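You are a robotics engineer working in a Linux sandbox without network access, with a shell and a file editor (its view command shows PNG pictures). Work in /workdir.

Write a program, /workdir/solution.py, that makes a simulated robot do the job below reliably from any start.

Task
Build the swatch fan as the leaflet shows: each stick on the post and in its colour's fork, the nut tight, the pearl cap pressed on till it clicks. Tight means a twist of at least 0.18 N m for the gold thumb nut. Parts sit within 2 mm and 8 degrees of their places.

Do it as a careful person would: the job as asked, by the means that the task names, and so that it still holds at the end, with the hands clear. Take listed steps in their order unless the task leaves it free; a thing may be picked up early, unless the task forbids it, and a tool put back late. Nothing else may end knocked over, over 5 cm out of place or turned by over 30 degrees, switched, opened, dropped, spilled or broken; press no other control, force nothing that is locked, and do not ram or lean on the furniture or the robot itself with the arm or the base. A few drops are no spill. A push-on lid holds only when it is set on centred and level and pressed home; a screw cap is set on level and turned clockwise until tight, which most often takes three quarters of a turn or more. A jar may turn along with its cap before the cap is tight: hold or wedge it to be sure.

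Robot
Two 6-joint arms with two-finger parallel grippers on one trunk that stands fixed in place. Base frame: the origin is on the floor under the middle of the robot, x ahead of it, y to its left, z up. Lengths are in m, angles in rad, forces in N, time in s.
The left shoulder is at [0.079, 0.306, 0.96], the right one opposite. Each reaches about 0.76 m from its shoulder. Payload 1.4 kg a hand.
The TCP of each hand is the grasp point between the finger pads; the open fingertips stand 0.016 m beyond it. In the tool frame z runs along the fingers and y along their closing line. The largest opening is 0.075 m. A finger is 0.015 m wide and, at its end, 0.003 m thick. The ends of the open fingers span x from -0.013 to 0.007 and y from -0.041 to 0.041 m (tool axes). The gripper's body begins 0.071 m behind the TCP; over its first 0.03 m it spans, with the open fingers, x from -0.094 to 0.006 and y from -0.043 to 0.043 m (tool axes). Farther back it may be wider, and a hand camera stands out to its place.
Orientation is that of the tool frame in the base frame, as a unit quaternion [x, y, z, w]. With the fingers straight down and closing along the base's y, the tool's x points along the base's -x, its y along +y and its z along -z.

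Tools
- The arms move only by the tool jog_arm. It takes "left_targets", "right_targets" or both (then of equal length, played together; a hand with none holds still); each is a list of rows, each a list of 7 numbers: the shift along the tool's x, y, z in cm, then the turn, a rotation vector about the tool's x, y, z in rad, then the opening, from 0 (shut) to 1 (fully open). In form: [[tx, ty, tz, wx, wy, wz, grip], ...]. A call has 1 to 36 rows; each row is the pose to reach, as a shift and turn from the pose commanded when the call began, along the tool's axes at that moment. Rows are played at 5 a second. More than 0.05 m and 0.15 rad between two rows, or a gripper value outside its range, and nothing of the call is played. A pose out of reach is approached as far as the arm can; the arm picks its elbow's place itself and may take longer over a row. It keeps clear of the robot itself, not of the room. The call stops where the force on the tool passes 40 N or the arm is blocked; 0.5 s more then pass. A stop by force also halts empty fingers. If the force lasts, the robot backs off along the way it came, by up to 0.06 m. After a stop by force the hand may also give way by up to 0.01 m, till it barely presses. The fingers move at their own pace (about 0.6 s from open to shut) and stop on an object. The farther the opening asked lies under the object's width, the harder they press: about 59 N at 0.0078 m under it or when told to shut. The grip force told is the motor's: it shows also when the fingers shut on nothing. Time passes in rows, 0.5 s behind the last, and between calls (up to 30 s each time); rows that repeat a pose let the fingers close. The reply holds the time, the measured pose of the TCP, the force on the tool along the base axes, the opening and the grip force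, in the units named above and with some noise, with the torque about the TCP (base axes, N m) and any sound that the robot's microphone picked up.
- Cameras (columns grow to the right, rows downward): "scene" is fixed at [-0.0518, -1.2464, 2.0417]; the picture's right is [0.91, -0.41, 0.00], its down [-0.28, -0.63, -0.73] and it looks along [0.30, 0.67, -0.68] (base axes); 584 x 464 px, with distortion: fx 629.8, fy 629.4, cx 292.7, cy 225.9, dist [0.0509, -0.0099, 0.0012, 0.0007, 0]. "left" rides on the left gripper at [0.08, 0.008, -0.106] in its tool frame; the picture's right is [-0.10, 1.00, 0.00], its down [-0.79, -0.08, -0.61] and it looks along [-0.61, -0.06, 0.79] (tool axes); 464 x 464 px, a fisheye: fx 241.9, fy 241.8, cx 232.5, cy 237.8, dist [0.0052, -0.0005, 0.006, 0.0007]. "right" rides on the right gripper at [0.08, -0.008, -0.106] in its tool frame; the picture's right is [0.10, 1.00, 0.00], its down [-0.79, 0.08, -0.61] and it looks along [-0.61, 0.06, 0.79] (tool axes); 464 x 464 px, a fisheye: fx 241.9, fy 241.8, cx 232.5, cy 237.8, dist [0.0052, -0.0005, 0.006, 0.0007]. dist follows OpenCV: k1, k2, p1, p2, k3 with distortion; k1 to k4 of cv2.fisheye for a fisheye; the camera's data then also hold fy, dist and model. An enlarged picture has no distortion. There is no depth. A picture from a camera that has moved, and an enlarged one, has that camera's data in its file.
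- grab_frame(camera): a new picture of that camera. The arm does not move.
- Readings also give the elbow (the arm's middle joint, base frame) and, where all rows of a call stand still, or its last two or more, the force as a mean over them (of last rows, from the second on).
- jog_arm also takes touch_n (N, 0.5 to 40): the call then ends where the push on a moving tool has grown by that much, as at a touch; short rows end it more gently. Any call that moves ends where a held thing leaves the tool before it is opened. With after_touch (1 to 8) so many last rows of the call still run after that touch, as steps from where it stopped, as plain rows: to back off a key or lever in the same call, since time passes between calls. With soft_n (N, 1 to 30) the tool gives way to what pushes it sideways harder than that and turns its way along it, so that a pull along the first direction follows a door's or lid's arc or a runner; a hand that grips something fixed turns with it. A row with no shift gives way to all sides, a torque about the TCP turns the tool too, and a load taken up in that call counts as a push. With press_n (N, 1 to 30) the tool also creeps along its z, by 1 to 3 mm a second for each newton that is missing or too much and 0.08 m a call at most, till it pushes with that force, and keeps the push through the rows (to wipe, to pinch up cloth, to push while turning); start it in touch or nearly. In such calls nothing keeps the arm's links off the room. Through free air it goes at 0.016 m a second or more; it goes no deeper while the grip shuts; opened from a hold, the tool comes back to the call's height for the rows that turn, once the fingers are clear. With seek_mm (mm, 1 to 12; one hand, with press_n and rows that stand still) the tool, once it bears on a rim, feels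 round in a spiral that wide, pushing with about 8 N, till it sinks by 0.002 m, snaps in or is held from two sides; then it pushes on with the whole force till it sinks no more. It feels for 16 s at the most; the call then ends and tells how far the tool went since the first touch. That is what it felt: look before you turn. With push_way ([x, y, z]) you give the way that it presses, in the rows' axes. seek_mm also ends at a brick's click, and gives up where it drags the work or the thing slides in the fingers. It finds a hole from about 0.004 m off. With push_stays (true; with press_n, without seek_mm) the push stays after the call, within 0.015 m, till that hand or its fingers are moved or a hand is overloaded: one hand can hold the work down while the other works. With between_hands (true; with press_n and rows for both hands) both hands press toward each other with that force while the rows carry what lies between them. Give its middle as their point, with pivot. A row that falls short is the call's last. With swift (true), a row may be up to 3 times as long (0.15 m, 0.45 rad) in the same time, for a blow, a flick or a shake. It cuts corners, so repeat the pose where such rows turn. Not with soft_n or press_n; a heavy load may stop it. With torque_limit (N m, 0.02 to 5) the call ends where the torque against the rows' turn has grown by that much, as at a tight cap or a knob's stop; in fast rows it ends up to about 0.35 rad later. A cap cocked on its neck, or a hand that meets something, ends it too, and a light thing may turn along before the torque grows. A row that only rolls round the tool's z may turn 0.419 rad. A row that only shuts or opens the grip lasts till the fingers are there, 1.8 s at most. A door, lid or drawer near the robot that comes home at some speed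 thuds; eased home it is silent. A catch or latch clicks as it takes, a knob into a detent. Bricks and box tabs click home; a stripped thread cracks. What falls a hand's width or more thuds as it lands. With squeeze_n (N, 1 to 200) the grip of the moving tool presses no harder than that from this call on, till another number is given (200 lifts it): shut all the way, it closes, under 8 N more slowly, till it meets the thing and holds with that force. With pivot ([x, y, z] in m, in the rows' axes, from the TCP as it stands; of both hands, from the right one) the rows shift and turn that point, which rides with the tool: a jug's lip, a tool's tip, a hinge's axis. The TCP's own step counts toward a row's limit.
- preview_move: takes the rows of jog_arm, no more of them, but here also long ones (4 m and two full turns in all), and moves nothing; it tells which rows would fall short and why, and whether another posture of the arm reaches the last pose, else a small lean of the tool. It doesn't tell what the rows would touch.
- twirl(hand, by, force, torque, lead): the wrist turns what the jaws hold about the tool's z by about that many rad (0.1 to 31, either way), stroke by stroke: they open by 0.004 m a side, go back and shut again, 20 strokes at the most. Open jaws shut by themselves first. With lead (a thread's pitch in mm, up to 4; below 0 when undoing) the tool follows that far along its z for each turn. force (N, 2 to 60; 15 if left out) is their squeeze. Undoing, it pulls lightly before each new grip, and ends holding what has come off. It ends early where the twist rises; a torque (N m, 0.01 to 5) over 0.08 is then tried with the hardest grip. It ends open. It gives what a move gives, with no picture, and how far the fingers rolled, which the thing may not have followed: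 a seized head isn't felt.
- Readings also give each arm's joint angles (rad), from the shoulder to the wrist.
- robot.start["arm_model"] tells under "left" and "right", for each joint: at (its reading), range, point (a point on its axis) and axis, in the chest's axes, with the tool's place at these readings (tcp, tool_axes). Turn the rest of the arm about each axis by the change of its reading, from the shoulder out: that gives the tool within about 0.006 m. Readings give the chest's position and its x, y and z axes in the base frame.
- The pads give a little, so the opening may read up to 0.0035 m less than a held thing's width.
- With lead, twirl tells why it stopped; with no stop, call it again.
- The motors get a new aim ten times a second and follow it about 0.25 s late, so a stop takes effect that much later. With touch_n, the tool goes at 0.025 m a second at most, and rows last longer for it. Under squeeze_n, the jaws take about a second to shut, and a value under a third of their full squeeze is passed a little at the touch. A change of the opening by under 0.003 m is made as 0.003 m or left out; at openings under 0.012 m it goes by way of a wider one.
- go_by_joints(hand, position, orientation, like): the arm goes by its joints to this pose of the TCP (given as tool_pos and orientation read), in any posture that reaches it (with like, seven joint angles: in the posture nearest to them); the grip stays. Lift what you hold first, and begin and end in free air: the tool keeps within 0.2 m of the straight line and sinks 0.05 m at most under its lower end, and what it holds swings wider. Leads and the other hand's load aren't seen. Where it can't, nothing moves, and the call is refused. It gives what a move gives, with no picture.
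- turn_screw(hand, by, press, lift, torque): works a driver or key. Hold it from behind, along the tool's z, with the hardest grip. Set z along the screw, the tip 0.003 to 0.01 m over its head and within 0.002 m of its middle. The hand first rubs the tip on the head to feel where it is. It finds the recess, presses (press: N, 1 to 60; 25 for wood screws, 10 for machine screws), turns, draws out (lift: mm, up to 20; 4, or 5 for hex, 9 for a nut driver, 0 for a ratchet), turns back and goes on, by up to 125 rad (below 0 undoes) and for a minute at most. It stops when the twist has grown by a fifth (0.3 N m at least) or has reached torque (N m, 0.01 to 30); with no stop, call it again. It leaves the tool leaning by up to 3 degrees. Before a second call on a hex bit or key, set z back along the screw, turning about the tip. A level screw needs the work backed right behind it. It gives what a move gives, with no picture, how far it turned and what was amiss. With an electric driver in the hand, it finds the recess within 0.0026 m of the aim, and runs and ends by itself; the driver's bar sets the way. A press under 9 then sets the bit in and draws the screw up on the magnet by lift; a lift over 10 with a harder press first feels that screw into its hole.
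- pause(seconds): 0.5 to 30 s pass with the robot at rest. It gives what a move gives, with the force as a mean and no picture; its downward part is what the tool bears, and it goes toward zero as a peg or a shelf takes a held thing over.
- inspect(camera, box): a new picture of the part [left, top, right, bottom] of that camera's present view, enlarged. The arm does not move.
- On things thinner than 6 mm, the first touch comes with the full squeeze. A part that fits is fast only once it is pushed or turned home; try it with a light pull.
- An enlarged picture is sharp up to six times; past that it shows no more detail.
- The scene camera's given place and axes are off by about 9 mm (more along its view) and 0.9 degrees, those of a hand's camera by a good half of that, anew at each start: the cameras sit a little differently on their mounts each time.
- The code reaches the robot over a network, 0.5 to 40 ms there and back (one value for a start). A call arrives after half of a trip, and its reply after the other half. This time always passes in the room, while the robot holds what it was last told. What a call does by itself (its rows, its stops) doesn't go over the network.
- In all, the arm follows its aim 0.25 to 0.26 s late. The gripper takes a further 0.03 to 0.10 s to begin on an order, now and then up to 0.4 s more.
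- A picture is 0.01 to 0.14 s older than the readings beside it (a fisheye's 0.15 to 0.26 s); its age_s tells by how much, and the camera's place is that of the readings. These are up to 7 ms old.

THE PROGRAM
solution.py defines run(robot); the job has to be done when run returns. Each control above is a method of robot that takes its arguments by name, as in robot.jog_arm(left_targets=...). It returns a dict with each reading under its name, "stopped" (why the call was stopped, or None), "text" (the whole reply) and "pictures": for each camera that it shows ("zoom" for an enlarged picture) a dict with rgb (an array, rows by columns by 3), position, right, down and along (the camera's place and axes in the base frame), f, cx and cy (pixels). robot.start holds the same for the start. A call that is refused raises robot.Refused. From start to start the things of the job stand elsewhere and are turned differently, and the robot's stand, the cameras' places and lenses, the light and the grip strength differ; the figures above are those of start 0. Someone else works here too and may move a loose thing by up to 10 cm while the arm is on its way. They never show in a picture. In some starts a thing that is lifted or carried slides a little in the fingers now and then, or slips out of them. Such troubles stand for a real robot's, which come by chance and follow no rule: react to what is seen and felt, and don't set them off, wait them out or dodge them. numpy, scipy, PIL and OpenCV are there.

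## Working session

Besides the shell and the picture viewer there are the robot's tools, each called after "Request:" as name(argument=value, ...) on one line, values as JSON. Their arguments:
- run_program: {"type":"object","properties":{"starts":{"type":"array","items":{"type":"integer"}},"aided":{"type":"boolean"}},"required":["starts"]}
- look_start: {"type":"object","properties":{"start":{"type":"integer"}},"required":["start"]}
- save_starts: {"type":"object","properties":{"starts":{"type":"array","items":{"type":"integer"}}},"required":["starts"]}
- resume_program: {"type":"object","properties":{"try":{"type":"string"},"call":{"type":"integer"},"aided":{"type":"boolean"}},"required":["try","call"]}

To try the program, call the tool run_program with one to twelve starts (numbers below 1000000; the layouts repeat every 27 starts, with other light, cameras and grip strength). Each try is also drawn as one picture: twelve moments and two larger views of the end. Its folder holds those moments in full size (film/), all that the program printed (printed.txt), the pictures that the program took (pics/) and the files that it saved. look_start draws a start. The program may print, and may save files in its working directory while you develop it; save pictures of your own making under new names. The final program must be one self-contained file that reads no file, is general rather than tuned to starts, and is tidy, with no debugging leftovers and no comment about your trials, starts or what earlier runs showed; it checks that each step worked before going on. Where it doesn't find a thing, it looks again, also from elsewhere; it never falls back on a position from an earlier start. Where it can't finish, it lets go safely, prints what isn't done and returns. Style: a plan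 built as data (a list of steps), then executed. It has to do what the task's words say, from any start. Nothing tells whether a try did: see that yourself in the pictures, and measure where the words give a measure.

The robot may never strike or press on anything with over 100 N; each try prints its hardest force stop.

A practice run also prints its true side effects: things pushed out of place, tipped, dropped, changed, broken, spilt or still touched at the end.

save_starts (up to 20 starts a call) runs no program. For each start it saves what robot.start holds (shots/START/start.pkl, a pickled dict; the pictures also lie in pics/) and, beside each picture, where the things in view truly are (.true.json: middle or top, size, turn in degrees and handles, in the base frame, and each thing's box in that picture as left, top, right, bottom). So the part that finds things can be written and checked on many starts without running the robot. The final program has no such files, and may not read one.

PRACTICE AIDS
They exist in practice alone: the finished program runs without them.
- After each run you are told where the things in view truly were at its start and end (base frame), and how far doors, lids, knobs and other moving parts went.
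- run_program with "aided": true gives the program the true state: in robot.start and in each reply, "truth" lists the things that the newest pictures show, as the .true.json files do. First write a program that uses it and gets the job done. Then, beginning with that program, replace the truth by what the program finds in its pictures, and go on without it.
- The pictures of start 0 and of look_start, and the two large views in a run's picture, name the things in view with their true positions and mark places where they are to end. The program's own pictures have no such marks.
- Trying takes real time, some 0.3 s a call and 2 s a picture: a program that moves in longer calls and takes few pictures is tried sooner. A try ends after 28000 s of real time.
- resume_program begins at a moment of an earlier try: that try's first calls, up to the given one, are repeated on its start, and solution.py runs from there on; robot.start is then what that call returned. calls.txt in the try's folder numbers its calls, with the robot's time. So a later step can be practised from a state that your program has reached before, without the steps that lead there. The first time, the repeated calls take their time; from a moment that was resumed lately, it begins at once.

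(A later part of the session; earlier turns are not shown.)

Request:
run_program(starts=[54,58,63,72,73,78,79,80,82,83,92,93], aided=true)

```text
start 54: the program ran to its end; ended at 1563 s after 867 calls; force stops 0; side effects: none; picture: runs/027_start54/film.png
truly, at the start (base frame, m): swatch fan stand middle [0.516, -0.105, 0.778], turned 12.0 degrees; red swatch stick middle [0.53, 0.141, 0.762], turned -84.0 degrees; orange swatch stick middle [0.55, -0.352, 0.762], turned -88.0 degrees; yellow swatch stick middle [0.522, 0.221, 0.762], turned -84.0 degrees; green swatch stick middle [0.549, -0.312, 0.762], turned -88.0 degrees; teal swatch stick middle [0.534, 0.102, 0.762], turned -84.0 degrees; blue swatch stick middle [0.553, -0.432, 0.762], turned -88.0 degrees; purple swatch stick middle [0.518, 0.261, 0.762], turned -84.0 degrees; pink swatch stick middle [0.552, -0.392, 0.762], turned -88.0 degrees; white swatch stick middle [0.548, -0.272, 0.762], turned -88.0 degrees; black swatch stick middle [0.526, 0.181, 0.762], turned -84.0 degrees; hub cover middle [0.543, -0.4, 0.752], turned 86.0 degrees; gold thumb nut middle [0.445, -0.337, 0.754], turned 62.0 degrees; pearl cap middle [0.457, -0.415, 0.757], turned -88.0 degrees; door lever middle [0.089, 0.572, 1.021], turned to -0.0 degrees (shut 0.0, open 40.0); stick board middle [0.534, 0.182, 0.75], turned -84.0 degrees
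truly, at the end (base frame, m): swatch fan stand middle [0.405, -0.04, 0.778], turned -85.0 degrees; red swatch stick middle [0.392, 0.016, 0.764], turned 13.0 degrees; orange swatch stick middle [0.414, 0.017, 0.766], turned -9.0 degrees; yellow swatch stick middle [0.435, 0.009, 0.768], turned -31.0 degrees; green swatch stick middle [0.451, -0.005, 0.77], turned -53.0 degrees; teal swatch stick middle [0.461, -0.025, 0.772], turned -75.0 degrees; blue swatch stick middle [0.463, -0.047, 0.774], turned -96.0 degrees; purple swatch stick middle [0.456, -0.068, 0.776], turned -119.0 degrees; pink swatch stick middle [0.442, -0.084, 0.778], turned -140.0 degrees; white swatch stick middle [0.423, -0.094, 0.78], turned -162.0 degrees; black swatch stick middle [0.401, -0.098, 0.782], turned 176.0 degrees; hub cover middle [0.406, -0.041, 0.788], turned 101.0 degrees; gold thumb nut middle [0.452, -0.34, 0.754], turned 67.0 degrees; pearl cap middle [0.457, -0.415, 0.757], turned -88.0 degrees; door lever middle [0.089, 0.572, 1.021], turned to -0.0 degrees (shut 0.0, open 40.0); nut and stick board middle [0.533, -0.353, 0.75], turned -88.0 degrees
truly, parts that move: door lever turns from 0 (shut) to 40 (open) degrees: -0 at the start, -0 to -0 on the way, -0 at the end
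TROUBLE the thumb nut does not go onto the pin
TROUBLE the thumb nut does not go onto the pin
TROUBLE the thumb nut does not go onto the pin
TROUBLE the thumb nut does not go onto the pin
TROUBLE the thumb nut does not go onto the pin
Stopped because the thumb nut does not go onto the pin. Not done: put on the thumb nut; tighten the thumb nut; press on the pearl cap.

start 58: the program ran to its end; ended at 1389 s after 775 calls; force stops 0; side effects: none; picture: runs/027_start58/film.png
truly, at the start (base frame, m): swatch fan stand middle [0.477, 0.146, 0.778], turned 73.0 degrees; red swatch stick middle [0.516, 0.37, 0.762], turned -85.0 degrees; orange swatch stick middle [0.577, -0.193, 0.762], turned -107.0 degrees; yellow swatch stick middle [0.509, 0.45, 0.762], turned -85.0 degrees; green swatch stick middle [0.589, -0.155, 0.762], turned -107.0 degrees; teal swatch stick middle [0.52, 0.331, 0.762], turned -85.0 degrees; blue swatch stick middle [0.553, -0.27, 0.762], turned -107.0 degrees; purple swatch stick middle [0.505, 0.49, 0.762], turned -85.0 degrees; pink swatch stick middle [0.565, -0.231, 0.762], turned -107.0 degrees; white swatch stick middle [0.601, -0.117, 0.762], turned -107.0 degrees; black swatch stick middle [0.513, 0.41, 0.762], turned -85.0 degrees; hub cover middle [0.565, -0.221, 0.752], turned 143.0 degrees; gold thumb nut middle [0.473, -0.148, 0.754], turned -88.0 degrees; pearl cap middle [0.407, -0.202, 0.749], turned -9.0 degrees; purple powder jar middle [0.596, -0.455, 0.761], turned -90.0 degrees; black powder jar middle [0.596, -0.39, 0.761], turned -90.0 degrees
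truly, at the end (base frame, m): swatch fan stand middle [0.399, 0.038, 0.778], turned -63.0 degrees; red swatch stick middle [0.366, 0.085, 0.764], turned 35.0 degrees; orange swatch stick middle [0.386, 0.094, 0.766], turned 14.0 degrees; yellow swatch stick middle [0.408, 0.095, 0.768], turned -9.0 degrees; green swatch stick middle [0.428, 0.088, 0.77], turned -30.0 degrees; teal swatch stick middle [0.444, 0.074, 0.772], turned -52.0 degrees; blue swatch stick middle [0.454, 0.054, 0.774], turned -74.0 degrees; purple swatch stick middle [0.456, 0.032, 0.776], turned -96.0 degrees; pink swatch stick middle [0.449, 0.011, 0.778], turned -118.0 degrees; white swatch stick middle [0.436, -0.006, 0.78], turned -140.0 degrees; black swatch stick middle [0.417, -0.016, 0.782], turned -162.0 degrees; hub cover middle [0.399, 0.038, 0.788], turned -171.0 degrees; gold thumb nut middle [0.399, 0.038, 0.798], turned -152.0 degrees; pearl cap middle [0.399, 0.038, 0.816], turned -31.0 degrees; stick board middle [0.521, 0.411, 0.75], turned -85.0 degrees; black powder jar middle [0.596, -0.39, 0.761], turned -90.0 degrees
truly, parts that move: door lever turns from 0 (shut) to 40 (open) degrees: -0 at the start, -0 to -0 on the way, -0 at the end
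TROUBLE the stand is not where it was

start 63: the program ran to its end; ended at 1477 s after 821 calls; force stops 0; side effects: none; picture: runs/027_start63/film.png
truly, at the start (base frame, m): swatch fan stand middle [0.482, -0.008, 0.778], turned 68.0 degrees; red swatch stick middle [0.556, 0.224, 0.762], turned -81.0 degrees; orange swatch stick middle [0.552, -0.301, 0.762], turned -94.0 degrees; yellow swatch stick middle [0.544, 0.303, 0.762], turned -81.0 degrees; green swatch stick middle [0.555, -0.261, 0.762], turned -94.0 degrees; teal swatch stick middle [0.562, 0.184, 0.762], turned -81.0 degrees; blue swatch stick middle [0.546, -0.38, 0.762], turned -94.0 degrees; purple swatch stick middle [0.538, 0.342, 0.762], turned -81.0 degrees; pink swatch stick middle [0.549, -0.34, 0.762], turned -94.0 degrees; white swatch stick middle [0.558, -0.221, 0.762], turned -94.0 degrees; black swatch stick middle [0.55, 0.263, 0.762], turned -81.0 degrees; hub cover middle [0.528, -0.388, 0.752], turned 75.0 degrees; gold thumb nut middle [0.436, -0.311, 0.754], turned -131.0 degrees; pearl cap middle [0.429, -0.381, 0.757], turned 83.0 degrees; stick board middle [0.558, 0.264, 0.75], turned -81.0 degrees; black powder jar middle [0.596, -0.54, 0.761], turned -90.0 degrees
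truly, at the end (base frame, m): swatch fan stand middle [0.404, -0.008, 0.778], turned -74.0 degrees; red swatch stick middle [0.381, 0.043, 0.764], turned 25.0 degrees; orange swatch stick middle [0.402, 0.048, 0.766], turned 2.0 degrees; yellow swatch stick middle [0.423, 0.045, 0.768], turned -19.0 degrees; green swatch stick middle [0.442, 0.034, 0.77], turned -41.0 degrees; teal swatch stick middle [0.455, 0.018, 0.772], turned -63.0 degrees; blue swatch stick middle [0.461, -0.003, 0.774], turned -85.0 degrees; purple swatch stick middle [0.459, -0.026, 0.776], turned -107.0 degrees; pink swatch stick middle [0.448, -0.044, 0.778], turned -129.0 degrees; white swatch stick middle [0.432, -0.058, 0.78], turned -151.0 degrees; black swatch stick middle [0.411, -0.065, 0.782], turned -173.0 degrees; hub cover middle [0.405, -0.008, 0.788], turned -132.0 degrees; gold thumb nut middle [0.404, -0.008, 0.798], turned -141.0 degrees; pearl cap middle [0.404, -0.008, 0.816], turned -159.0 degrees; nut and stick board middle [0.534, -0.299, 0.75], turned -95.0 degrees; stick board middle [0.558, 0.264, 0.75], turned -81.0 degrees
truly, parts that move: door lever turns from 0 (shut) to 40 (open) degrees: -0 at the start, -0 to -0 on the way, -0 at the end
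TROUBLE the thumb nut does not go onto the pin
TROUBLE the thumb nut does not go onto the pin

start 72: the program ran to its end; ended at 1061 s after 611 calls; force stops 0; side effects: none; picture: runs/027_start72/film.png
truly, at the start (base frame, m): swatch fan stand middle [0.464, -0.059, 0.778], turned 85.0 degrees; red swatch stick middle [0.432, 0.162, 0.762], turned -117.0 degrees; orange swatch stick middle [0.519, -0.345, 0.762], turned -104.0 degrees; yellow swatch stick middle [0.468, 0.233, 0.762], turned -117.0 degrees; green swatch stick middle [0.529, -0.306, 0.762], turned -104.0 degrees; teal swatch stick middle [0.415, 0.126, 0.762], turned -117.0 degrees; blue swatch stick middle [0.5, -0.423, 0.762], turned -104.0 degrees; purple swatch stick middle [0.486, 0.269, 0.762], turned -117.0 degrees; pink swatch stick middle [0.509, -0.384, 0.762], turned -104.0 degrees; white swatch stick middle [0.538, -0.267, 0.762], turned -104.0 degrees; black swatch stick middle [0.45, 0.198, 0.762], turned -117.0 degrees; hub cover middle [0.358, -0.257, 0.744], turned -159.0 degrees; gold thumb nut middle [0.427, -0.322, 0.754], turned -104.0 degrees; pearl cap middle [0.404, -0.403, 0.757], turned -127.0 degrees; stick board middle [0.458, 0.194, 0.75], turned -117.0 degrees; nut and stick board middle [0.502, -0.341, 0.75], turned -104.0 degrees
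truly, at the end (base frame, m): swatch fan stand middle [0.387, -0.021, 0.778], turned -73.0 degrees; red swatch stick middle [0.362, 0.031, 0.764], turned 26.0 degrees; orange swatch stick middle [0.383, 0.036, 0.766], turned 4.0 degrees; yellow swatch stick middle [0.405, 0.034, 0.768], turned -18.0 degrees; green swatch stick middle [0.424, 0.022, 0.77], turned -40.0 degrees; teal swatch stick middle [0.438, 0.006, 0.772], turned -62.0 degrees; blue swatch stick middle [0.444, -0.015, 0.774], turned -84.0 degrees; purple swatch stick middle [0.442, -0.037, 0.776], turned -106.0 degrees; pink swatch stick middle [0.432, -0.056, 0.778], turned -128.0 degrees; white swatch stick middle [0.416, -0.07, 0.78], turned -150.0 degrees; black swatch stick middle [0.395, -0.078, 0.782], turned -172.0 degrees; hub cover middle [0.388, -0.021, 0.788], turned 150.0 degrees; gold thumb nut middle [0.387, -0.021, 0.798], turned -49.0 degrees; pearl cap middle [0.387, -0.021, 0.816], turned 19.0 degrees; nut and stick board middle [0.502, -0.341, 0.75], turned -104.0 degrees; stick board middle [0.458, 0.194, 0.75], turned -117.0 degrees
truly, parts that move: door lever turns from 0 (shut) to 40 (open) degrees: -0 at the start, -0 to -0 on the way, -0 at the end

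start 73: the program ran to its end; ended at 1005 s after 577 calls; force stops 0; side effects: none; picture: runs/027_start73/film.png
truly, at the start (base frame, m): swatch fan stand middle [0.506, 0.078, 0.778], turned 71.0 degrees; red swatch stick middle [0.492, 0.321, 0.762], turned -95.0 degrees; orange swatch stick middle [0.506, -0.24, 0.762], turned -91.0 degrees; yellow swatch stick middle [0.499, 0.401, 0.762], turned -95.0 degrees; green swatch stick middle [0.506, -0.2, 0.762], turned -91.0 degrees; teal swatch stick middle [0.489, 0.281, 0.762], turned -95.0 degrees; blue swatch stick middle [0.504, -0.32, 0.762], turned -91.0 degrees; purple swatch stick middle [0.502, 0.441, 0.762], turned -95.0 degrees; pink swatch stick middle [0.505, -0.28, 0.762], turned -91.0 degrees; white swatch stick middle [0.507, -0.16, 0.762], turned -91.0 degrees; black swatch stick middle [0.495, 0.361, 0.762], turned -95.0 degrees; hub cover middle [0.496, -0.167, 0.752], turned -9.0 degrees; gold thumb nut middle [0.411, -0.238, 0.754], turned -91.0 degrees; pearl cap middle [0.462, -0.093, 0.749], turned -176.0 degrees; stick board middle [0.503, 0.361, 0.75], turned -95.0 degrees; nut and stick board middle [0.489, -0.239, 0.75], turned -91.0 degrees
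truly, at the end (base frame, m): swatch fan stand middle [0.399, 0.036, 0.778], turned -63.0 degrees; red swatch stick middle [0.366, 0.083, 0.764], turned 36.0 degrees; orange swatch stick middle [0.385, 0.091, 0.766], turned 14.0 degrees; yellow swatch stick middle [0.407, 0.092, 0.768], turned -8.0 degrees; green swatch stick middle [0.427, 0.085, 0.77], turned -30.0 degrees; teal swatch stick middle [0.444, 0.071, 0.772], turned -52.0 degrees; blue swatch stick middle [0.454, 0.052, 0.774], turned -74.0 degrees; purple swatch stick middle [0.456, 0.029, 0.776], turned -96.0 degrees; pink swatch stick middle [0.449, 0.009, 0.778], turned -118.0 degrees; white swatch stick middle [0.435, -0.008, 0.78], turned -140.0 degrees; black swatch stick middle [0.416, -0.019, 0.782], turned -162.0 degrees; hub cover middle [0.399, 0.035, 0.788], turned 29.0 degrees; gold thumb nut middle [0.399, 0.036, 0.798], turned -129.0 degrees; pearl cap middle [0.399, 0.036, 0.816], turned -117.0 degrees; stick board middle [0.503, 0.361, 0.75], turned -95.0 degrees; nut and stick board middle [0.488, -0.239, 0.75], turned -91.0 degrees
truly, parts that move: door lever turns from 0 (shut) to 40 (open) degrees: -0 at the start, -0 to -0 on the way, -0 at the end

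start 78: the program ran to its end; ended at 1325 s after 738 calls; force stops 0; side effects: none; picture: runs/027_start78/film.png
truly, at the start (base frame, m): swatch fan stand middle [0.487, -0.056, 0.778], turned -29.0 degrees; red swatch stick middle [0.455, 0.174, 0.762], turned -79.0 degrees; orange swatch stick middle [0.532, -0.339, 0.762], turned -68.0 degrees; yellow swatch stick middle [0.44, 0.253, 0.762], turned -79.0 degrees; green swatch stick middle [0.518, -0.302, 0.762], turned -68.0 degrees; teal swatch stick middle [0.462, 0.135, 0.762], turned -79.0 degrees; blue swatch stick middle [0.562, -0.413, 0.762], turned -68.0 degrees; purple swatch stick middle [0.432, 0.292, 0.762], turned -79.0 degrees; pink swatch stick middle [0.547, -0.376, 0.762], turned -68.0 degrees; white swatch stick middle [0.503, -0.265, 0.762], turned -68.0 degrees; black swatch stick middle [0.447, 0.214, 0.762], turned -79.0 degrees; hub cover middle [0.422, -0.318, 0.752], turned -68.0 degrees; gold thumb nut middle [0.444, -0.398, 0.754], turned -41.0 degrees; pearl cap middle [0.466, -0.43, 0.757], turned -68.0 degrees; stick board middle [0.455, 0.215, 0.75], turned -79.0 degrees; nut and stick board middle [0.516, -0.345, 0.75], turned -68.0 degrees
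truly, at the end (base frame, m): swatch fan stand middle [0.403, -0.029, 0.778], turned -73.0 degrees; red swatch stick middle [0.378, 0.023, 0.764], turned 26.0 degrees; orange swatch stick middle [0.398, 0.028, 0.766], turned 4.0 degrees; yellow swatch stick middle [0.42, 0.026, 0.768], turned -18.0 degrees; green swatch stick middle [0.44, 0.015, 0.77], turned -41.0 degrees; teal swatch stick middle [0.453, -0.002, 0.772], turned -62.0 degrees; blue swatch stick middle [0.46, -0.023, 0.774], turned -84.0 degrees; purple swatch stick middle [0.458, -0.045, 0.776], turned -106.0 degrees; pink swatch stick middle [0.448, -0.064, 0.778], turned -128.0 degrees; white swatch stick middle [0.431, -0.079, 0.78], turned -150.0 degrees; black swatch stick middle [0.411, -0.086, 0.782], turned -172.0 degrees; hub cover middle [0.403, -0.028, 0.788], turned -22.0 degrees; gold thumb nut middle [0.403, -0.029, 0.798], turned 16.0 degrees; pearl cap middle [0.403, -0.029, 0.816], turned 89.0 degrees; nut and stick board middle [0.516, -0.345, 0.75], turned -68.0 degrees; stick board middle [0.455, 0.215, 0.75], turned -79.0 degrees
truly, parts that move: door lever turns from 0 (shut) to 40 (open) degrees: -0 at the start, -0 to -0 on the way, -0 at the end
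TROUBLE the black stick does not go down into its fork

start 79: the program ran to its end; ended at 1026 s after 592 calls; force stops 0; side effects: none; picture: runs/027_start79/film.png
truly, at the start (base frame, m): swatch fan stand middle [0.418, 0.028, 0.778], turned -55.0 degrees; red swatch stick middle [0.393, 0.253, 0.762], turned -94.0 degrees; orange swatch stick middle [0.478, -0.245, 0.762], turned -90.0 degrees; yellow swatch stick middle [0.399, 0.333, 0.762], turned -94.0 degrees; green swatch stick middle [0.478, -0.205, 0.762], turned -90.0 degrees; teal swatch stick middle [0.391, 0.213, 0.762], turned -94.0 degrees; blue swatch stick middle [0.478, -0.325, 0.762], turned -90.0 degrees; purple swatch stick middle [0.401, 0.373, 0.762], turned -94.0 degrees; pink swatch stick middle [0.478, -0.285, 0.762], turned -90.0 degrees; white swatch stick middle [0.478, -0.165, 0.762], turned -90.0 degrees; black swatch stick middle [0.396, 0.293, 0.762], turned -94.0 degrees; hub cover middle [0.37, -0.241, 0.752], turned 24.0 degrees; gold thumb nut middle [0.366, -0.329, 0.754], turned 125.0 degrees; pearl cap middle [0.347, -0.187, 0.749], turned -110.0 degrees; stick board middle [0.404, 0.292, 0.75], turned -94.0 degrees; black powder jar middle [0.546, -0.49, 0.761], turned -90.0 degrees
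truly, at the end (base frame, m): swatch fan stand middle [0.38, 0.005, 0.778], turned -72.0 degrees; red swatch stick middle [0.354, 0.056, 0.764], turned 27.0 degrees; orange swatch stick middle [0.375, 0.062, 0.766], turned 5.0 degrees; yellow swatch stick middle [0.397, 0.06, 0.768], turned -17.0 degrees; green swatch stick middle [0.415, 0.05, 0.77], turned -39.0 degrees; teal swatch stick middle [0.43, 0.033, 0.772], turned -61.0 degrees; blue swatch stick middle [0.437, 0.012, 0.774], turned -82.0 degrees; purple swatch stick middle [0.436, -0.01, 0.776], turned -105.0 degrees; pink swatch stick middle [0.426, -0.029, 0.778], turned -127.0 degrees; white swatch stick middle [0.41, -0.044, 0.78], turned -148.0 degrees; black swatch stick middle [0.389, -0.051, 0.782], turned -171.0 degrees; hub cover middle [0.38, 0.005, 0.788], turned 60.0 degrees; gold thumb nut middle [0.38, 0.005, 0.798], turned 104.0 degrees; pearl cap middle [0.38, 0.005, 0.816], turned -54.0 degrees; stick board middle [0.404, 0.292, 0.75], turned -94.0 degrees; nut and stick board middle [0.461, -0.245, 0.75], turned -90.0 degrees
truly, parts that move: door lever turns from 0 (shut) to 40 (open) degrees: -0 at the start, -0 to -0 on the way, -0 at the end

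start 80: the program ran to its end; ended at 986 s after 559 calls; force stops 0; side effects: none; picture: runs/027_start80/film.png
truly, at the start (base frame, m): swatch fan stand middle [0.493, 0.083, 0.778], turned -33.0 degrees; red swatch stick middle [0.499, 0.317, 0.762], turned -81.0 degrees; orange swatch stick middle [0.543, -0.203, 0.762], turned -89.0 degrees; yellow swatch stick middle [0.487, 0.396, 0.762], turned -81.0 degrees; green swatch stick middle [0.542, -0.163, 0.762], turned -89.0 degrees; teal swatch stick middle [0.505, 0.278, 0.762], turned -81.0 degrees; blue swatch stick middle [0.545, -0.283, 0.762], turned -89.0 degrees; purple swatch stick middle [0.481, 0.436, 0.762], turned -81.0 degrees; pink swatch stick middle [0.544, -0.243, 0.762], turned -89.0 degrees; white swatch stick middle [0.541, -0.123, 0.762], turned -89.0 degrees; black swatch stick middle [0.493, 0.357, 0.762], turned -81.0 degrees; hub cover middle [0.446, -0.117, 0.752], turned -26.0 degrees; gold thumb nut middle [0.433, -0.26, 0.754], turned 31.0 degrees; pearl cap middle [0.409, -0.303, 0.749], turned 45.0 degrees; stick board middle [0.501, 0.358, 0.75], turned -81.0 degrees; black powder jar middle [0.596, -0.44, 0.761], turned -90.0 degrees
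truly, at the end (base frame, m): swatch fan stand middle [0.401, 0.028, 0.778], turned -71.0 degrees; red swatch stick middle [0.374, 0.079, 0.764], turned 28.0 degrees; orange swatch stick middle [0.395, 0.085, 0.766], turned 6.0 degrees; yellow swatch stick middle [0.417, 0.083, 0.768], turned -17.0 degrees; green swatch stick middle [0.436, 0.073, 0.77], turned -38.0 degrees; teal swatch stick middle [0.451, 0.056, 0.772], turned -60.0 degrees; blue swatch stick middle [0.458, 0.036, 0.774], turned -82.0 degrees; purple swatch stick middle [0.456, 0.013, 0.776], turned -104.0 degrees; pink swatch stick middle [0.447, -0.006, 0.778], turned -126.0 degrees; white swatch stick middle [0.431, -0.021, 0.78], turned -148.0 degrees; black swatch stick middle [0.411, -0.029, 0.782], turned -170.0 degrees; hub cover middle [0.401, 0.028, 0.788], turned 12.0 degrees; gold thumb nut middle [0.401, 0.028, 0.798], turned -166.0 degrees; pearl cap middle [0.401, 0.028, 0.816], turned 66.0 degrees; stick board middle [0.501, 0.358, 0.75], turned -81.0 degrees; black powder jar middle [0.596, -0.44, 0.761], turned -90.0 degrees

start 82: the program ran to its end; ended at 1113 s after 638 calls; force stops 0; side effects: none; picture: runs/027_start82/film.png
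truly, at the start (base frame, m): swatch fan stand middle [0.538, -0.029, 0.778], turned -98.0 degrees; red swatch stick middle [0.534, 0.17, 0.762], turned -88.0 degrees; orange swatch stick middle [0.571, -0.312, 0.762], turned -111.0 degrees; yellow swatch stick middle [0.531, 0.25, 0.762], turned -88.0 degrees; green swatch stick middle [0.585, -0.275, 0.762], turned -111.0 degrees; teal swatch stick middle [0.536, 0.13, 0.762], turned -88.0 degrees; blue swatch stick middle [0.543, -0.387, 0.762], turned -111.0 degrees; purple swatch stick middle [0.529, 0.29, 0.762], turned -88.0 degrees; pink swatch stick middle [0.557, -0.349, 0.762], turned -111.0 degrees; white swatch stick middle [0.599, -0.237, 0.762], turned -111.0 degrees; black swatch stick middle [0.533, 0.21, 0.762], turned -88.0 degrees; hub cover middle [0.62, -0.193, 0.744], turned 75.0 degrees; gold thumb nut middle [0.48, -0.264, 0.754], turned 14.0 degrees; pearl cap middle [0.438, -0.352, 0.757], turned 173.0 degrees; stick board middle [0.541, 0.21, 0.75], turned -88.0 degrees; black powder jar middle [0.596, -0.54, 0.761], turned -90.0 degrees
truly, at the end (base frame, m): swatch fan stand middle [0.4, -0.004, 0.778], turned -71.0 degrees; red swatch stick middle [0.373, 0.046, 0.764], turned 28.0 degrees; orange swatch stick middle [0.393, 0.053, 0.766], turned 6.0 degrees; yellow swatch stick middle [0.415, 0.051, 0.768], turned -16.0 degrees; green swatch stick middle [0.435, 0.041, 0.77], turned -38.0 degrees; teal swatch stick middle [0.449, 0.025, 0.772], turned -59.0 degrees; blue swatch stick middle [0.457, 0.004, 0.774], turned -82.0 degrees; purple swatch stick middle [0.456, -0.018, 0.776], turned -104.0 degrees; pink swatch stick middle [0.447, -0.037, 0.778], turned -126.0 degrees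; white swatch stick middle [0.431, -0.053, 0.78], turned -148.0 degrees; black swatch stick middle [0.41, -0.061, 0.782], turned -169.0 degrees; hub cover middle [0.4, -0.004, 0.788], turned 3.0 degrees; gold thumb nut middle [0.4, -0.004, 0.798], turned 112.0 degrees; pearl cap middle [0.4, -0.004, 0.816], turned -33.0 degrees; nut and stick board middle [0.555, -0.306, 0.75], turned -111.0 degrees; black powder jar middle [0.596, -0.54, 0.761], turned -90.0 degrees
truly, parts that move: door lever turns from 0 (shut) to 40 (open) degrees: -0 at the start, -0 to -0 on the way, -0 at the end
TROUBLE the right arm was stopped: stopped in row 4 (right hand): the held thing left the tool; the commanded pose is now the measured one

start 83: the program ran to its end; ended at 1389 s after 766 calls; force stops 0; side effects: none; picture: runs/027_start83/film.png
truly, at the start (base frame, m): swatch fan stand middle [0.472, 0.044, 0.778], turned -161.0 degrees; red swatch stick middle [0.485, 0.269, 0.762], turned -96.0 degrees; orange swatch stick middle [0.526, -0.241, 0.762], turned -77.0 degrees; yellow swatch stick middle [0.493, 0.348, 0.762], turned -96.0 degrees; green swatch stick middle [0.517, -0.202, 0.762], turned -77.0 degrees; teal swatch stick middle [0.481, 0.229, 0.762], turned -96.0 degrees; blue swatch stick middle [0.544, -0.319, 0.762], turned -77.0 degrees; purple swatch stick middle [0.498, 0.388, 0.762], turned -96.0 degrees; pink swatch stick middle [0.535, -0.28, 0.762], turned -77.0 degrees; white swatch stick middle [0.508, -0.163, 0.762], turned -77.0 degrees; black swatch stick middle [0.489, 0.309, 0.762], turned -96.0 degrees; hub cover middle [0.447, -0.175, 0.752], turned -63.0 degrees; gold thumb nut middle [0.433, -0.263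, 0.754], turned -77.0 degrees; pearl cap middle [0.447, -0.321, 0.757], turned -77.0 degrees; stick board middle [0.497, 0.308, 0.75], turned -96.0 degrees; black powder jar middle [0.596, -0.49, 0.761], turned -90.0 degrees
truly, at the end (base frame, m): swatch fan stand middle [0.4, 0.006, 0.778], turned -74.0 degrees; red swatch stick middle [0.375, 0.058, 0.764], turned 25.0 degrees; orange swatch stick middle [0.396, 0.063, 0.766], turned 3.0 degrees; yellow swatch stick middle [0.419, 0.06, 0.768], turned -19.0 degrees; green swatch stick middle [0.437, 0.049, 0.77], turned -41.0 degrees; teal swatch stick middle [0.45, 0.032, 0.772], turned -63.0 degrees; blue swatch stick middle [0.457, 0.011, 0.774], turned -85.0 degrees; purple swatch stick middle [0.455, -0.011, 0.776], turned -107.0 degrees; pink swatch stick middle [0.444, -0.031, 0.778], turned -129.0 degrees; white swatch stick middle [0.427, -0.044, 0.78], turned -151.0 degrees; black swatch stick middle [0.407, -0.051, 0.782], turned -173.0 degrees; hub cover middle [0.4, 0.006, 0.788], turned -91.0 degrees; gold thumb nut middle [0.4, 0.006, 0.798], turned 4.0 degrees; pearl cap middle [0.4, 0.006, 0.816], turned -120.0 degrees; stick board middle [0.497, 0.308, 0.75], turned -96.0 degrees; nut and stick board middle [0.509, -0.245, 0.75], turned -77.0 degrees
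truly, parts that move: door lever turns from 0 (shut) to 40 (open) degrees: -0 at the start, -0 to -0 on the way, -0 at the end
TROUBLE the thumb nut does not go onto the pin
TROUBLE the thumb nut does not go onto the pin

start 92: the program ran to its end; ended at 1055 s after 591 calls; force stops 0; side effects: none; picture: runs/027_start92/film.png
truly, at the start (base frame, m): swatch fan stand middle [0.463, 0.03, 0.778], turned -176.0 degrees; red swatch stick middle [0.461, 0.274, 0.762], turned -90.0 degrees; orange swatch stick middle [0.46, -0.225, 0.762], turned -74.0 degrees; yellow swatch stick middle [0.461, 0.354, 0.762], turned -90.0 degrees; green swatch stick middle [0.449, -0.186, 0.762], turned -74.0 degrees; teal swatch stick middle [0.462, 0.234, 0.762], turned -90.0 degrees; blue swatch stick middle [0.482, -0.302, 0.762], turned -74.0 degrees; purple swatch stick middle [0.461, 0.394, 0.762], turned -90.0 degrees; pink swatch stick middle [0.471, -0.263, 0.762], turned -74.0 degrees; white swatch stick middle [0.439, -0.148, 0.762], turned -74.0 degrees; black swatch stick middle [0.461, 0.314, 0.762], turned -90.0 degrees; hub cover middle [0.406, -0.347, 0.751], turned -108.0 degrees; gold thumb nut middle [0.369, -0.25, 0.754], turned -74.0 degrees; pearl cap middle [0.383, -0.294, 0.757], turned 98.0 degrees; nut and stick board middle [0.444, -0.229, 0.75], turned -74.0 degrees; stick board middle [0.469, 0.314, 0.75], turned -90.0 degrees
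truly, at the end (base frame, m): swatch fan stand middle [0.382, 0.002, 0.778], turned -71.0 degrees; red swatch stick middle [0.355, 0.053, 0.764], turned 28.0 degrees; orange swatch stick middle [0.376, 0.059, 0.766], turned 7.0 degrees; yellow swatch stick middle [0.398, 0.057, 0.768], turned -15.0 degrees; green swatch stick middle [0.418, 0.047, 0.77], turned -38.0 degrees; teal swatch stick middle [0.432, 0.031, 0.772], turned -60.0 degrees; blue swatch stick middle [0.439, 0.01, 0.774], turned -82.0 degrees; purple swatch stick middle [0.438, -0.012, 0.776], turned -104.0 degrees; pink swatch stick middle [0.429, -0.032, 0.778], turned -125.0 degrees; white swatch stick middle [0.413, -0.046, 0.78], turned -147.0 degrees; black swatch stick middle [0.393, -0.055, 0.782], turned -169.0 degrees; hub cover middle [0.383, 0.002, 0.788], turned 100.0 degrees; gold thumb nut middle [0.382, 0.002, 0.798], turned -51.0 degrees; pearl cap middle [0.382, 0.002, 0.816], turned -134.0 degrees; stick board middle [0.469, 0.314, 0.75], turned -90.0 degrees; nut and stick board middle [0.444, -0.229, 0.75], turned -74.0 degrees
truly, parts that move: door lever turns from 0 (shut) to 40 (open) degrees: -0 at the start, -0 to -0 on the way, -0 at the end

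start 93: the program ran to its end; ended at 739 s after 417 calls; force stops 0; side effects: none; picture: runs/027_start93/film.png
truly, at the start (base frame, m): swatch fan stand middle [0.449, 0.112, 0.778], turned 84.0 degrees; red swatch stick middle [0.422, 0.316, 0.762], turned -102.0 degrees; orange swatch stick middle [0.48, -0.177, 0.762], turned -87.0 degrees; yellow swatch stick middle [0.438, 0.394, 0.762], turned -102.0 degrees; green swatch stick middle [0.478, -0.137, 0.762], turned -87.0 degrees; teal swatch stick middle [0.414, 0.276, 0.762], turned -102.0 degrees; blue swatch stick middle [0.485, -0.257, 0.762], turned -87.0 degrees; purple swatch stick middle [0.447, 0.433, 0.762], turned -102.0 degrees; pink swatch stick middle [0.482, -0.217, 0.762], turned -87.0 degrees; white swatch stick middle [0.475, -0.097, 0.762], turned -87.0 degrees; black swatch stick middle [0.43, 0.355, 0.762], turned -102.0 degrees; hub cover middle [0.415, -0.097, 0.752], turned -110.0 degrees; gold thumb nut middle [0.361, -0.248, 0.751], turned 125.0 degrees; pearl cap middle [0.362, -0.303, 0.749], turned 178.0 degrees; black powder jar middle [0.546, -0.44, 0.761], turned -90.0 degrees; purple powder jar middle [0.546, -0.505, 0.761], turned -90.0 degrees
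truly, at the end (base frame, m): swatch fan stand middle [0.379, 0.059, 0.778], turned -64.0 degrees; red swatch stick middle [0.346, 0.107, 0.764], turned 35.0 degrees; orange swatch stick middle [0.366, 0.115, 0.766], turned 13.0 degrees; yellow swatch stick middle [0.388, 0.116, 0.768], turned -9.0 degrees; green swatch stick middle [0.409, 0.108, 0.77], turned -31.0 degrees; teal swatch stick middle [0.425, 0.094, 0.772], turned -53.0 degrees; blue swatch stick middle [0.434, 0.074, 0.774], turned -75.0 degrees; purple swatch stick middle [0.436, 0.052, 0.776], turned -98.0 degrees; pink swatch stick middle [0.429, 0.031, 0.778], turned -119.0 degrees; white swatch stick middle [0.414, 0.014, 0.78], turned -142.0 degrees; black swatch stick middle [0.395, 0.004, 0.782], turned -163.0 degrees; hub cover middle [0.379, 0.06, 0.788], turned -62.0 degrees; gold thumb nut middle [0.361, -0.248, 0.751], turned 125.0 degrees; pearl cap middle [0.362, -0.303, 0.749], turned 178.0 degrees; stick board middle [0.438, 0.353, 0.75], turned -102.0 degrees; black powder jar middle [0.546, -0.44, 0.761], turned -90.0 degrees
TROUBLE the stand is not where it was
TROUBLE the stand is not where it was
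TROUBLE the stand is not where it was
TROUBLE the stand is not where it was
TROUBLE the stand is not where it was
Stopped because the stand is not where it was. Not done: put on the hub cover; put on the thumb nut; tighten the thumb nut; press on the pearl cap.
```

```bash
cd /workdir/dev; export OMP_NUM_THREADS=1 OPENBLAS_NUM_THREADS=1; (nohup python -u rec.py 027_start93 027_start54 027_start63 027_start83 027_start58 027_start78 > /tmp/r1.txt 2>&1 &) ; cd ..; grep -n "DONE put on the hub cover" -A75 runs/027_start54/out.txt | cut -c1-170
```

```text
236:[438/153] DONE put on the hub cover
237-[441/155]   spot thumb nut [ 440.  -344.   752.5] 0.9299 0.8969 True
238-[445/157]   measured thumb nut [ 435.15 -342.68  751.49] tilt [2, 1] [np.float64(0.87), np.float64(0.93)]
239-[445/157]   grip right yaw 0 pitch 0 cost 1 footing [0.42] headroom 0.07399
240-[447/158]   at part 0.953 [ -1.61   1.88 -32.44] depth -0.3092
241-[449/159]   at part 0.961 [-1.35 -0.33 -0.71] depth 0.4275
242-[450/159]   width 0.0246
243-[452/160]     held 0.9286 [ 2.11  0.15 17.11] [-0.01  0.01 -1.  ] was [ 1.38  0.   13.21]
244-[455/161]     held 0.8906 [ 2.18  0.16 17.3 ] [-0.01  0.01 -1.  ] was [ 2.11  0.15 17.11]
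245-[456/162]     stand 0.9 [401.5  -42.46 741.19] -85.62
246-[458/163]     stand 0.92 [401.14 -41.65 741.32] -85.73
247-[459/164]     held 0.883 [ 2.22  0.09 17.09] [-0.01  0.01 -1.  ] was [ 2.25  0.15 17.2 ]
248-[460/164]   touch [-2.84  0.12 76.3 ]
249-[462/165]     stand 0.91 [401.64 -42.37 741.4 ] -85.75
250-[463/166]     held 0.9212 [ 2.14  0.18 17.47] [-0.01  0.01 -1.  ] was [ 2.    0.12 17.46]
251-[464/166]   feel 0 0 [0. 0. 0.] [ 1.06  1.94 76.  ] [-0.7, 0.4, 2.3]
252-[465/166]   feel 0 1 [-0.26  0.24  0.  ] [ 1.17  1.63 76.04] [0.6, 0.7, 3.3]
253-[466/166]   feel 0 2 [ 0.04 -0.49  0.  ] [ 0.83  0.75 75.98] [-0.6, 0.5, 2.4]
254-[467/166]   feel 0 3 [0.37 0.48 0.  ] [ 0.6   0.89 75.98] [0.2, -0.8, 2.3]
255-[468/166]   feel 0 4 [-0.69 -0.12  0.  ] [ 0.46  0.4  75.84] [-0.3, -0.9, 2.1]
256-[470/167]     stand 0.91 [401.67 -41.74 741.47] -85.72
257-[471/168]     held 0.8982 [ 2.14  0.16 17.36] [-0.01  0.01 -1.  ] was [ 2.11  0.18 17.52]
258-[472/168]   feel 1 0 [ 0. -0.  0.] [-0.08 -0.29 75.9 ] [1.2, 0.1, 3.1]
259-[473/168]   feel 1 1 [-0.13  0.48  0.  ] [-0.3   0.17 75.94] [0.7, 0.3, 2.3]
260-[474/168]   feel 1 2 [-0.32 -0.62  0.  ] [-0.09 -0.03 75.84] [-0.2, 0.1, 2.8]
261-[475/168]   feel 1 3 [0.81 0.29 0.  ] [ 0.29 -0.04 75.85] [0.8, -0.2, 2.5]
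262-[476/168]   feel 1 4 [-0.92  0.38  0.  ] [-0.2   1.12 76.29] [1.4, 0.6, 2.3]
263-[478/169]     stand 0.91 [402.41 -42.32 741.1 ] -85.81
264-[479/170]     held 0.9275 [ 2.14  0.29 17.59] [-0.01  0.01 -1.  ] was [ 2.06  0.17 17.49]
265-[480/170]   feel 2 0 [ 0. -0.  0.] [-0.32  0.73 76.15] [0.3, 0.2, 2.6]
266-[481/170]   feel 2 1 [0.18 0.58 0.  ] [-0.18  0.74 75.98] [-2.0, -0.9, 2.3]
267-[482/170]   feel 2 2 [-0.74 -0.43  0.  ] [-0.09  0.42 76.08] [-0.1, 0.0, 2.0]
268-[483/170]   feel 2 3 [ 1.03 -0.22  0.  ] [ 0.15  0.16 76.29] [0.5, -0.3, 2.5]
269-[484/170]   feel 2 4 [-0.7   0.99  0.  ] [ 0.08  0.29 76.31] [-1.1, -0.1, 0.7]
270-[486/171]     stand 0.92 [401.52 -42.24 741.3 ] -85.76
271-[487/172]     held 0.8817 [ 2.21  0.02 17.45] [-0.01  0.01 -1.  ] was [ 2.17  0.29 17.55]
272-[488/172]   touch [-3.31  0.4  75.92]
273-[490/173]     stand 0.92 [401.34 -41.87 741.13] -85.72
274-[491/174]     held 0.9263 [ 2.21 -0.07 17.23] [-0.01  0.01 -1.  ] was [ 2.2   0.02 17.48]
275-[492/174]   feel 4 0 [-0. -0.  0.] [ 1.22  0.65 76.5 ] [0.2, 0.4, 2.7]
276-[493/174]   feel 4 1 [0.78 0.1  0.  ] [ 1.26  0.85 76.58] [0.7, 0.0, 1.9]
277-[494/174]   feel 4 2 [-0.91  0.63  0.  ] [ 1.14  0.48 76.52] [0.2, 0.9, 2.5]
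278-[495/174]   feel 4 3 [ 0.3  -1.32  0.  ] [ 1.13  0.32 76.35] [-0.2, 0.8, 2.4]
279-[496/174]   feel 4 4 [0.78 1.36 0.  ] [ 0.53  0.63 76.5 ] [0.2, 0.8, 3.4]
280-[498/175]     stand 0.92 [401.33 -42.31 741.2 ] -85.75
281-[499/176]     held 0.9501 [ 2.12 -0.03 17.22] [-0.01  0.   -1.  ] was [ 2.09 -0.05 17.42]
282-[500/176]   feel 5 0 [-0. -0.  0.] [ 0.69  1.41 76.35] [0.5, 0.4, 2.0]
283-[501/176]   feel 5 1 [ 0.78 -0.36  0.  ] [ 1.1   1.05 76.42] [-0.8, 0.1, 2.0]
284-[502/176]   feel 5 2 [-0.47  1.12  0.  ] [ 0.88  1.27 76.43] [-0.8, -0.1, 2.5]
285-[503/176]   feel 5 3 [-0.5 -1.4  0. ] [ 0.77  0.29 76.6 ] [-0.9, -0.1, 1.5]
286-[504/176]   feel 5 4 [1.52 0.8  0.  ] [ 0.85  0.69 76.47] [-0.1, -1.0, 2.6]
287-[506/177]     stand 0.91 [401.65 -41.71 741.24] -85.69
288-[507/178]     held 0.9296 [ 2.28  0.09 17.38] [-0.01  0.01 -1.  ] was [ 2.02 -0.02 17.38]
289-[508/178]   feel 6 0 [-0.  0.  0.] [ 0.45  0.89 76.23] [-1.2, -0.5, 2.4]
290-[509/178]   feel 6 1 [ 0.5  -0.78  0.  ] [ 1.02  0.15 76.3 ] [-1.2, 0.8, 1.9]
291-[510/178]   feel 6 2 [0.22 1.29 0.  ] [ 0.79  0.28 76.3 ] [-1.4, -1.2, 1.4]
292-[511/178]   feel 6 3 [-1.27 -0.98  0.  ] [ 0.59  0.65 76.42] [-0.3, -0.1, 1.9]
293-[512/178]   feel 6 4 [ 1.85 -0.15  0.  ] [ 1.22  0.11 76.27] [0.1, 0.5, 2.5]
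294-[512/178] TROUBLE the thumb nut does not go onto the pin
295-[522/180]     stand 0.89 [400.79 -40.55 740.77] -85.83
296-[523/181]   on post thumb nut 0.1696 height 61.26 [ 0.35  0.69 60.31] 0.04688
297-[526/183]   spot thumb nut [ 442.  -344.   752.5] 0.9526 0.8858 True
298-[530/185]   measured thumb nut [ 437.29 -342.57  752.93] tilt [2, 2] [np.float64(0.87), np.float64(0.83)]
299-[530/185]   grip right yaw -98 pitch 0 cost 1.126 footing [0.44] headroom 0.07543
300-[532/186]   at part 0.873 [ -4.36   1.91 -32.78] depth -1.574
301-[534/187]   at part 0.8204 [-1.26  0.28 -0.14] depth -1.139
302-[535/187]   width 0.0246
303-[537/188]     held 0.8582 [-0.58  0.16 14.18] [-0.01  0.01 -1.  ] was [ 0.08  0.   12.64]
304-[540/189]     held 0.8769 [-0.24  0.15 13.48] [ 0.    0.01 -1.  ] was [ 0.34  0.04 12.81]
305-[541/190]     stand 0.89 [401.06 -41.33 741.23] -85.57
306-[543/191]     stand 0.89 [400.92 -41.85 741.64] -85.69
307-[544/192]     held 0.8625 [-0.33 -0.03 13.61] [ 0.    0.01 -1.  ] was [ 0.25  0.09 12.74]
308-[545/192]   touch [-3.86 -0.12 77.6 ]
309-[547/193]     stand 0.92 [401.96 -42.46 741.1 ] -85.75
310-[548/194]     held 0.8769 [-0.71  0.15 14.21] [ 0.01  0.01 -1.  ] was [-0.84  0.04 14.35]
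311-[549/194]   feel 0 0 [0. 0. 0.] [ 0.63  1.64 76.75] [0.3, 0.7, 2.6]
```

```bash
cd /workdir; grep -n "DONE lay the black" -B3 -A45 runs/027_start93/out.txt | cut -c1-170; grep -h "   stand" runs/027*/out.txt | awk '{print $3}' | sort -n | head -20 | tr '\n' ' '
```

```text
179-[332/112]     see 0.88 52 0.8 187 hand [ 0.07  0.01 -0.07 -0.01  0.   -0.08] stand [ 0.16  0.32 -0.    0.01 -0.01  0.  ]
180-[332/112]   stage -1.5 ring [0.13 0.01 0.38] fork [0.13 0.04 0.37] F [-0.8, 0.6, 0.5]
181-[337/113] laid 9 0.83 65 0.91 True 0.6384 0.6705 [0.67 0.68] az 55 30 t 602
182:[337/113] DONE lay the black stick
183-[346/117] DONE look over the table
184-[349/119]   spot hub cover [ 406. -116.  750.] 0.873 0.9251 True
185-[353/121]   measured hub cover [ 408.   -112.43  753.62] tilt [1, 1] [np.float64(0.9), np.float64(0.93)]
186-[353/121]   grip right yaw 0 pitch 0 cost 0.4273 footing [0.23] headroom 0.05212
187-[355/122]   at part 0.9746 [ -1.77  -0.1  -33.46] depth -2.237
188-[357/123]   at part 0.9723 [ 0.61  0.36 -0.88] depth -1.726
189-[358/123]   width 0.0304
190-[360/124]     held 0.9537 [-1.91  0.75 15.97] [-0.02 -0.   -1.  ] was [-0.64  0.   14.37]
191-[363/125]     held 0.9681 [-1.61  0.7  15.77] [-0.01 -0.   -1.  ] was [-0.78  0.64 14.24]
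192-[364/126]     stand 0.82 [376.92  47.66 740.95] -66.7
193-[366/127]     stand 0.85 [376.86  48.83 740.45] -66.66
194-[367/128]     held 0.9775 [-1.66  0.79 15.74] [-0.01 -0.   -1.  ] was [-0.66  0.61 14.32]
195-[368/128]   touch [-3.74  1.82 77.01]
196-[370/129]     stand 0.84 [378.3   48.2  741.04] -66.76
197-[371/130]     held 0.9643 [-1.74  0.81 16.  ] [-0.01 -0.   -1.  ] was [-1.37  0.76 15.3 ]
198-[372/130]   feel 0 0 [0. 0. 0.] [-0.73 -0.55 71.  ] [-0.6, -0.2, -0.3]
199-[373/131]     stand 0.85 [376.98  48.67 740.46] -66.66
200-[378/132] TROUBLE the stand is not where it was
201-[382/134]     stand 0.85 [376.63  46.63 739.27] -66.81
202-[383/135]   on post hub cover 0.8122 height 45.26 [ 0.53  1.03 43.77] 0.8997
203-[385/136] TROUBLE the stand is not where it was
204-[392/138]     stand 0.88 [377.4   45.63 739.21] -66.96
205-[393/139]   on post hub cover 0.8456 height 45.04 [ 0.35  1.04 43.76] 0.994
206-[395/140] TROUBLE the stand is not where it was
207-[400/142]     stand 0.84 [377.02  47.94 740.76] -66.89
208-[402/143]     stand 0.84 [376.52  46.76 739.31] -66.85
209-[403/144]   on post hub cover 0.8278 height 45.13 [ 0.32  1.12 43.82] 0.9651
210-[405/145] TROUBLE the stand is not where it was
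211-[412/147]     stand 0.86 [377.23  46.21 739.57] -66.97
212-[413/148]   on post hub cover 0.8978 height 45.03 [ 0.19  1.15 43.62] 0.9762
213-[415/149] TROUBLE the stand is not where it was
214-[417/149] END real 1425 cpu 118.5
up up up up 0.53 0.7 0.7 0.71 0.71 0.72 0.72 0.72 0.74 0.74 0.75 0.76 0.76 0.76 0.76 0.77 
```

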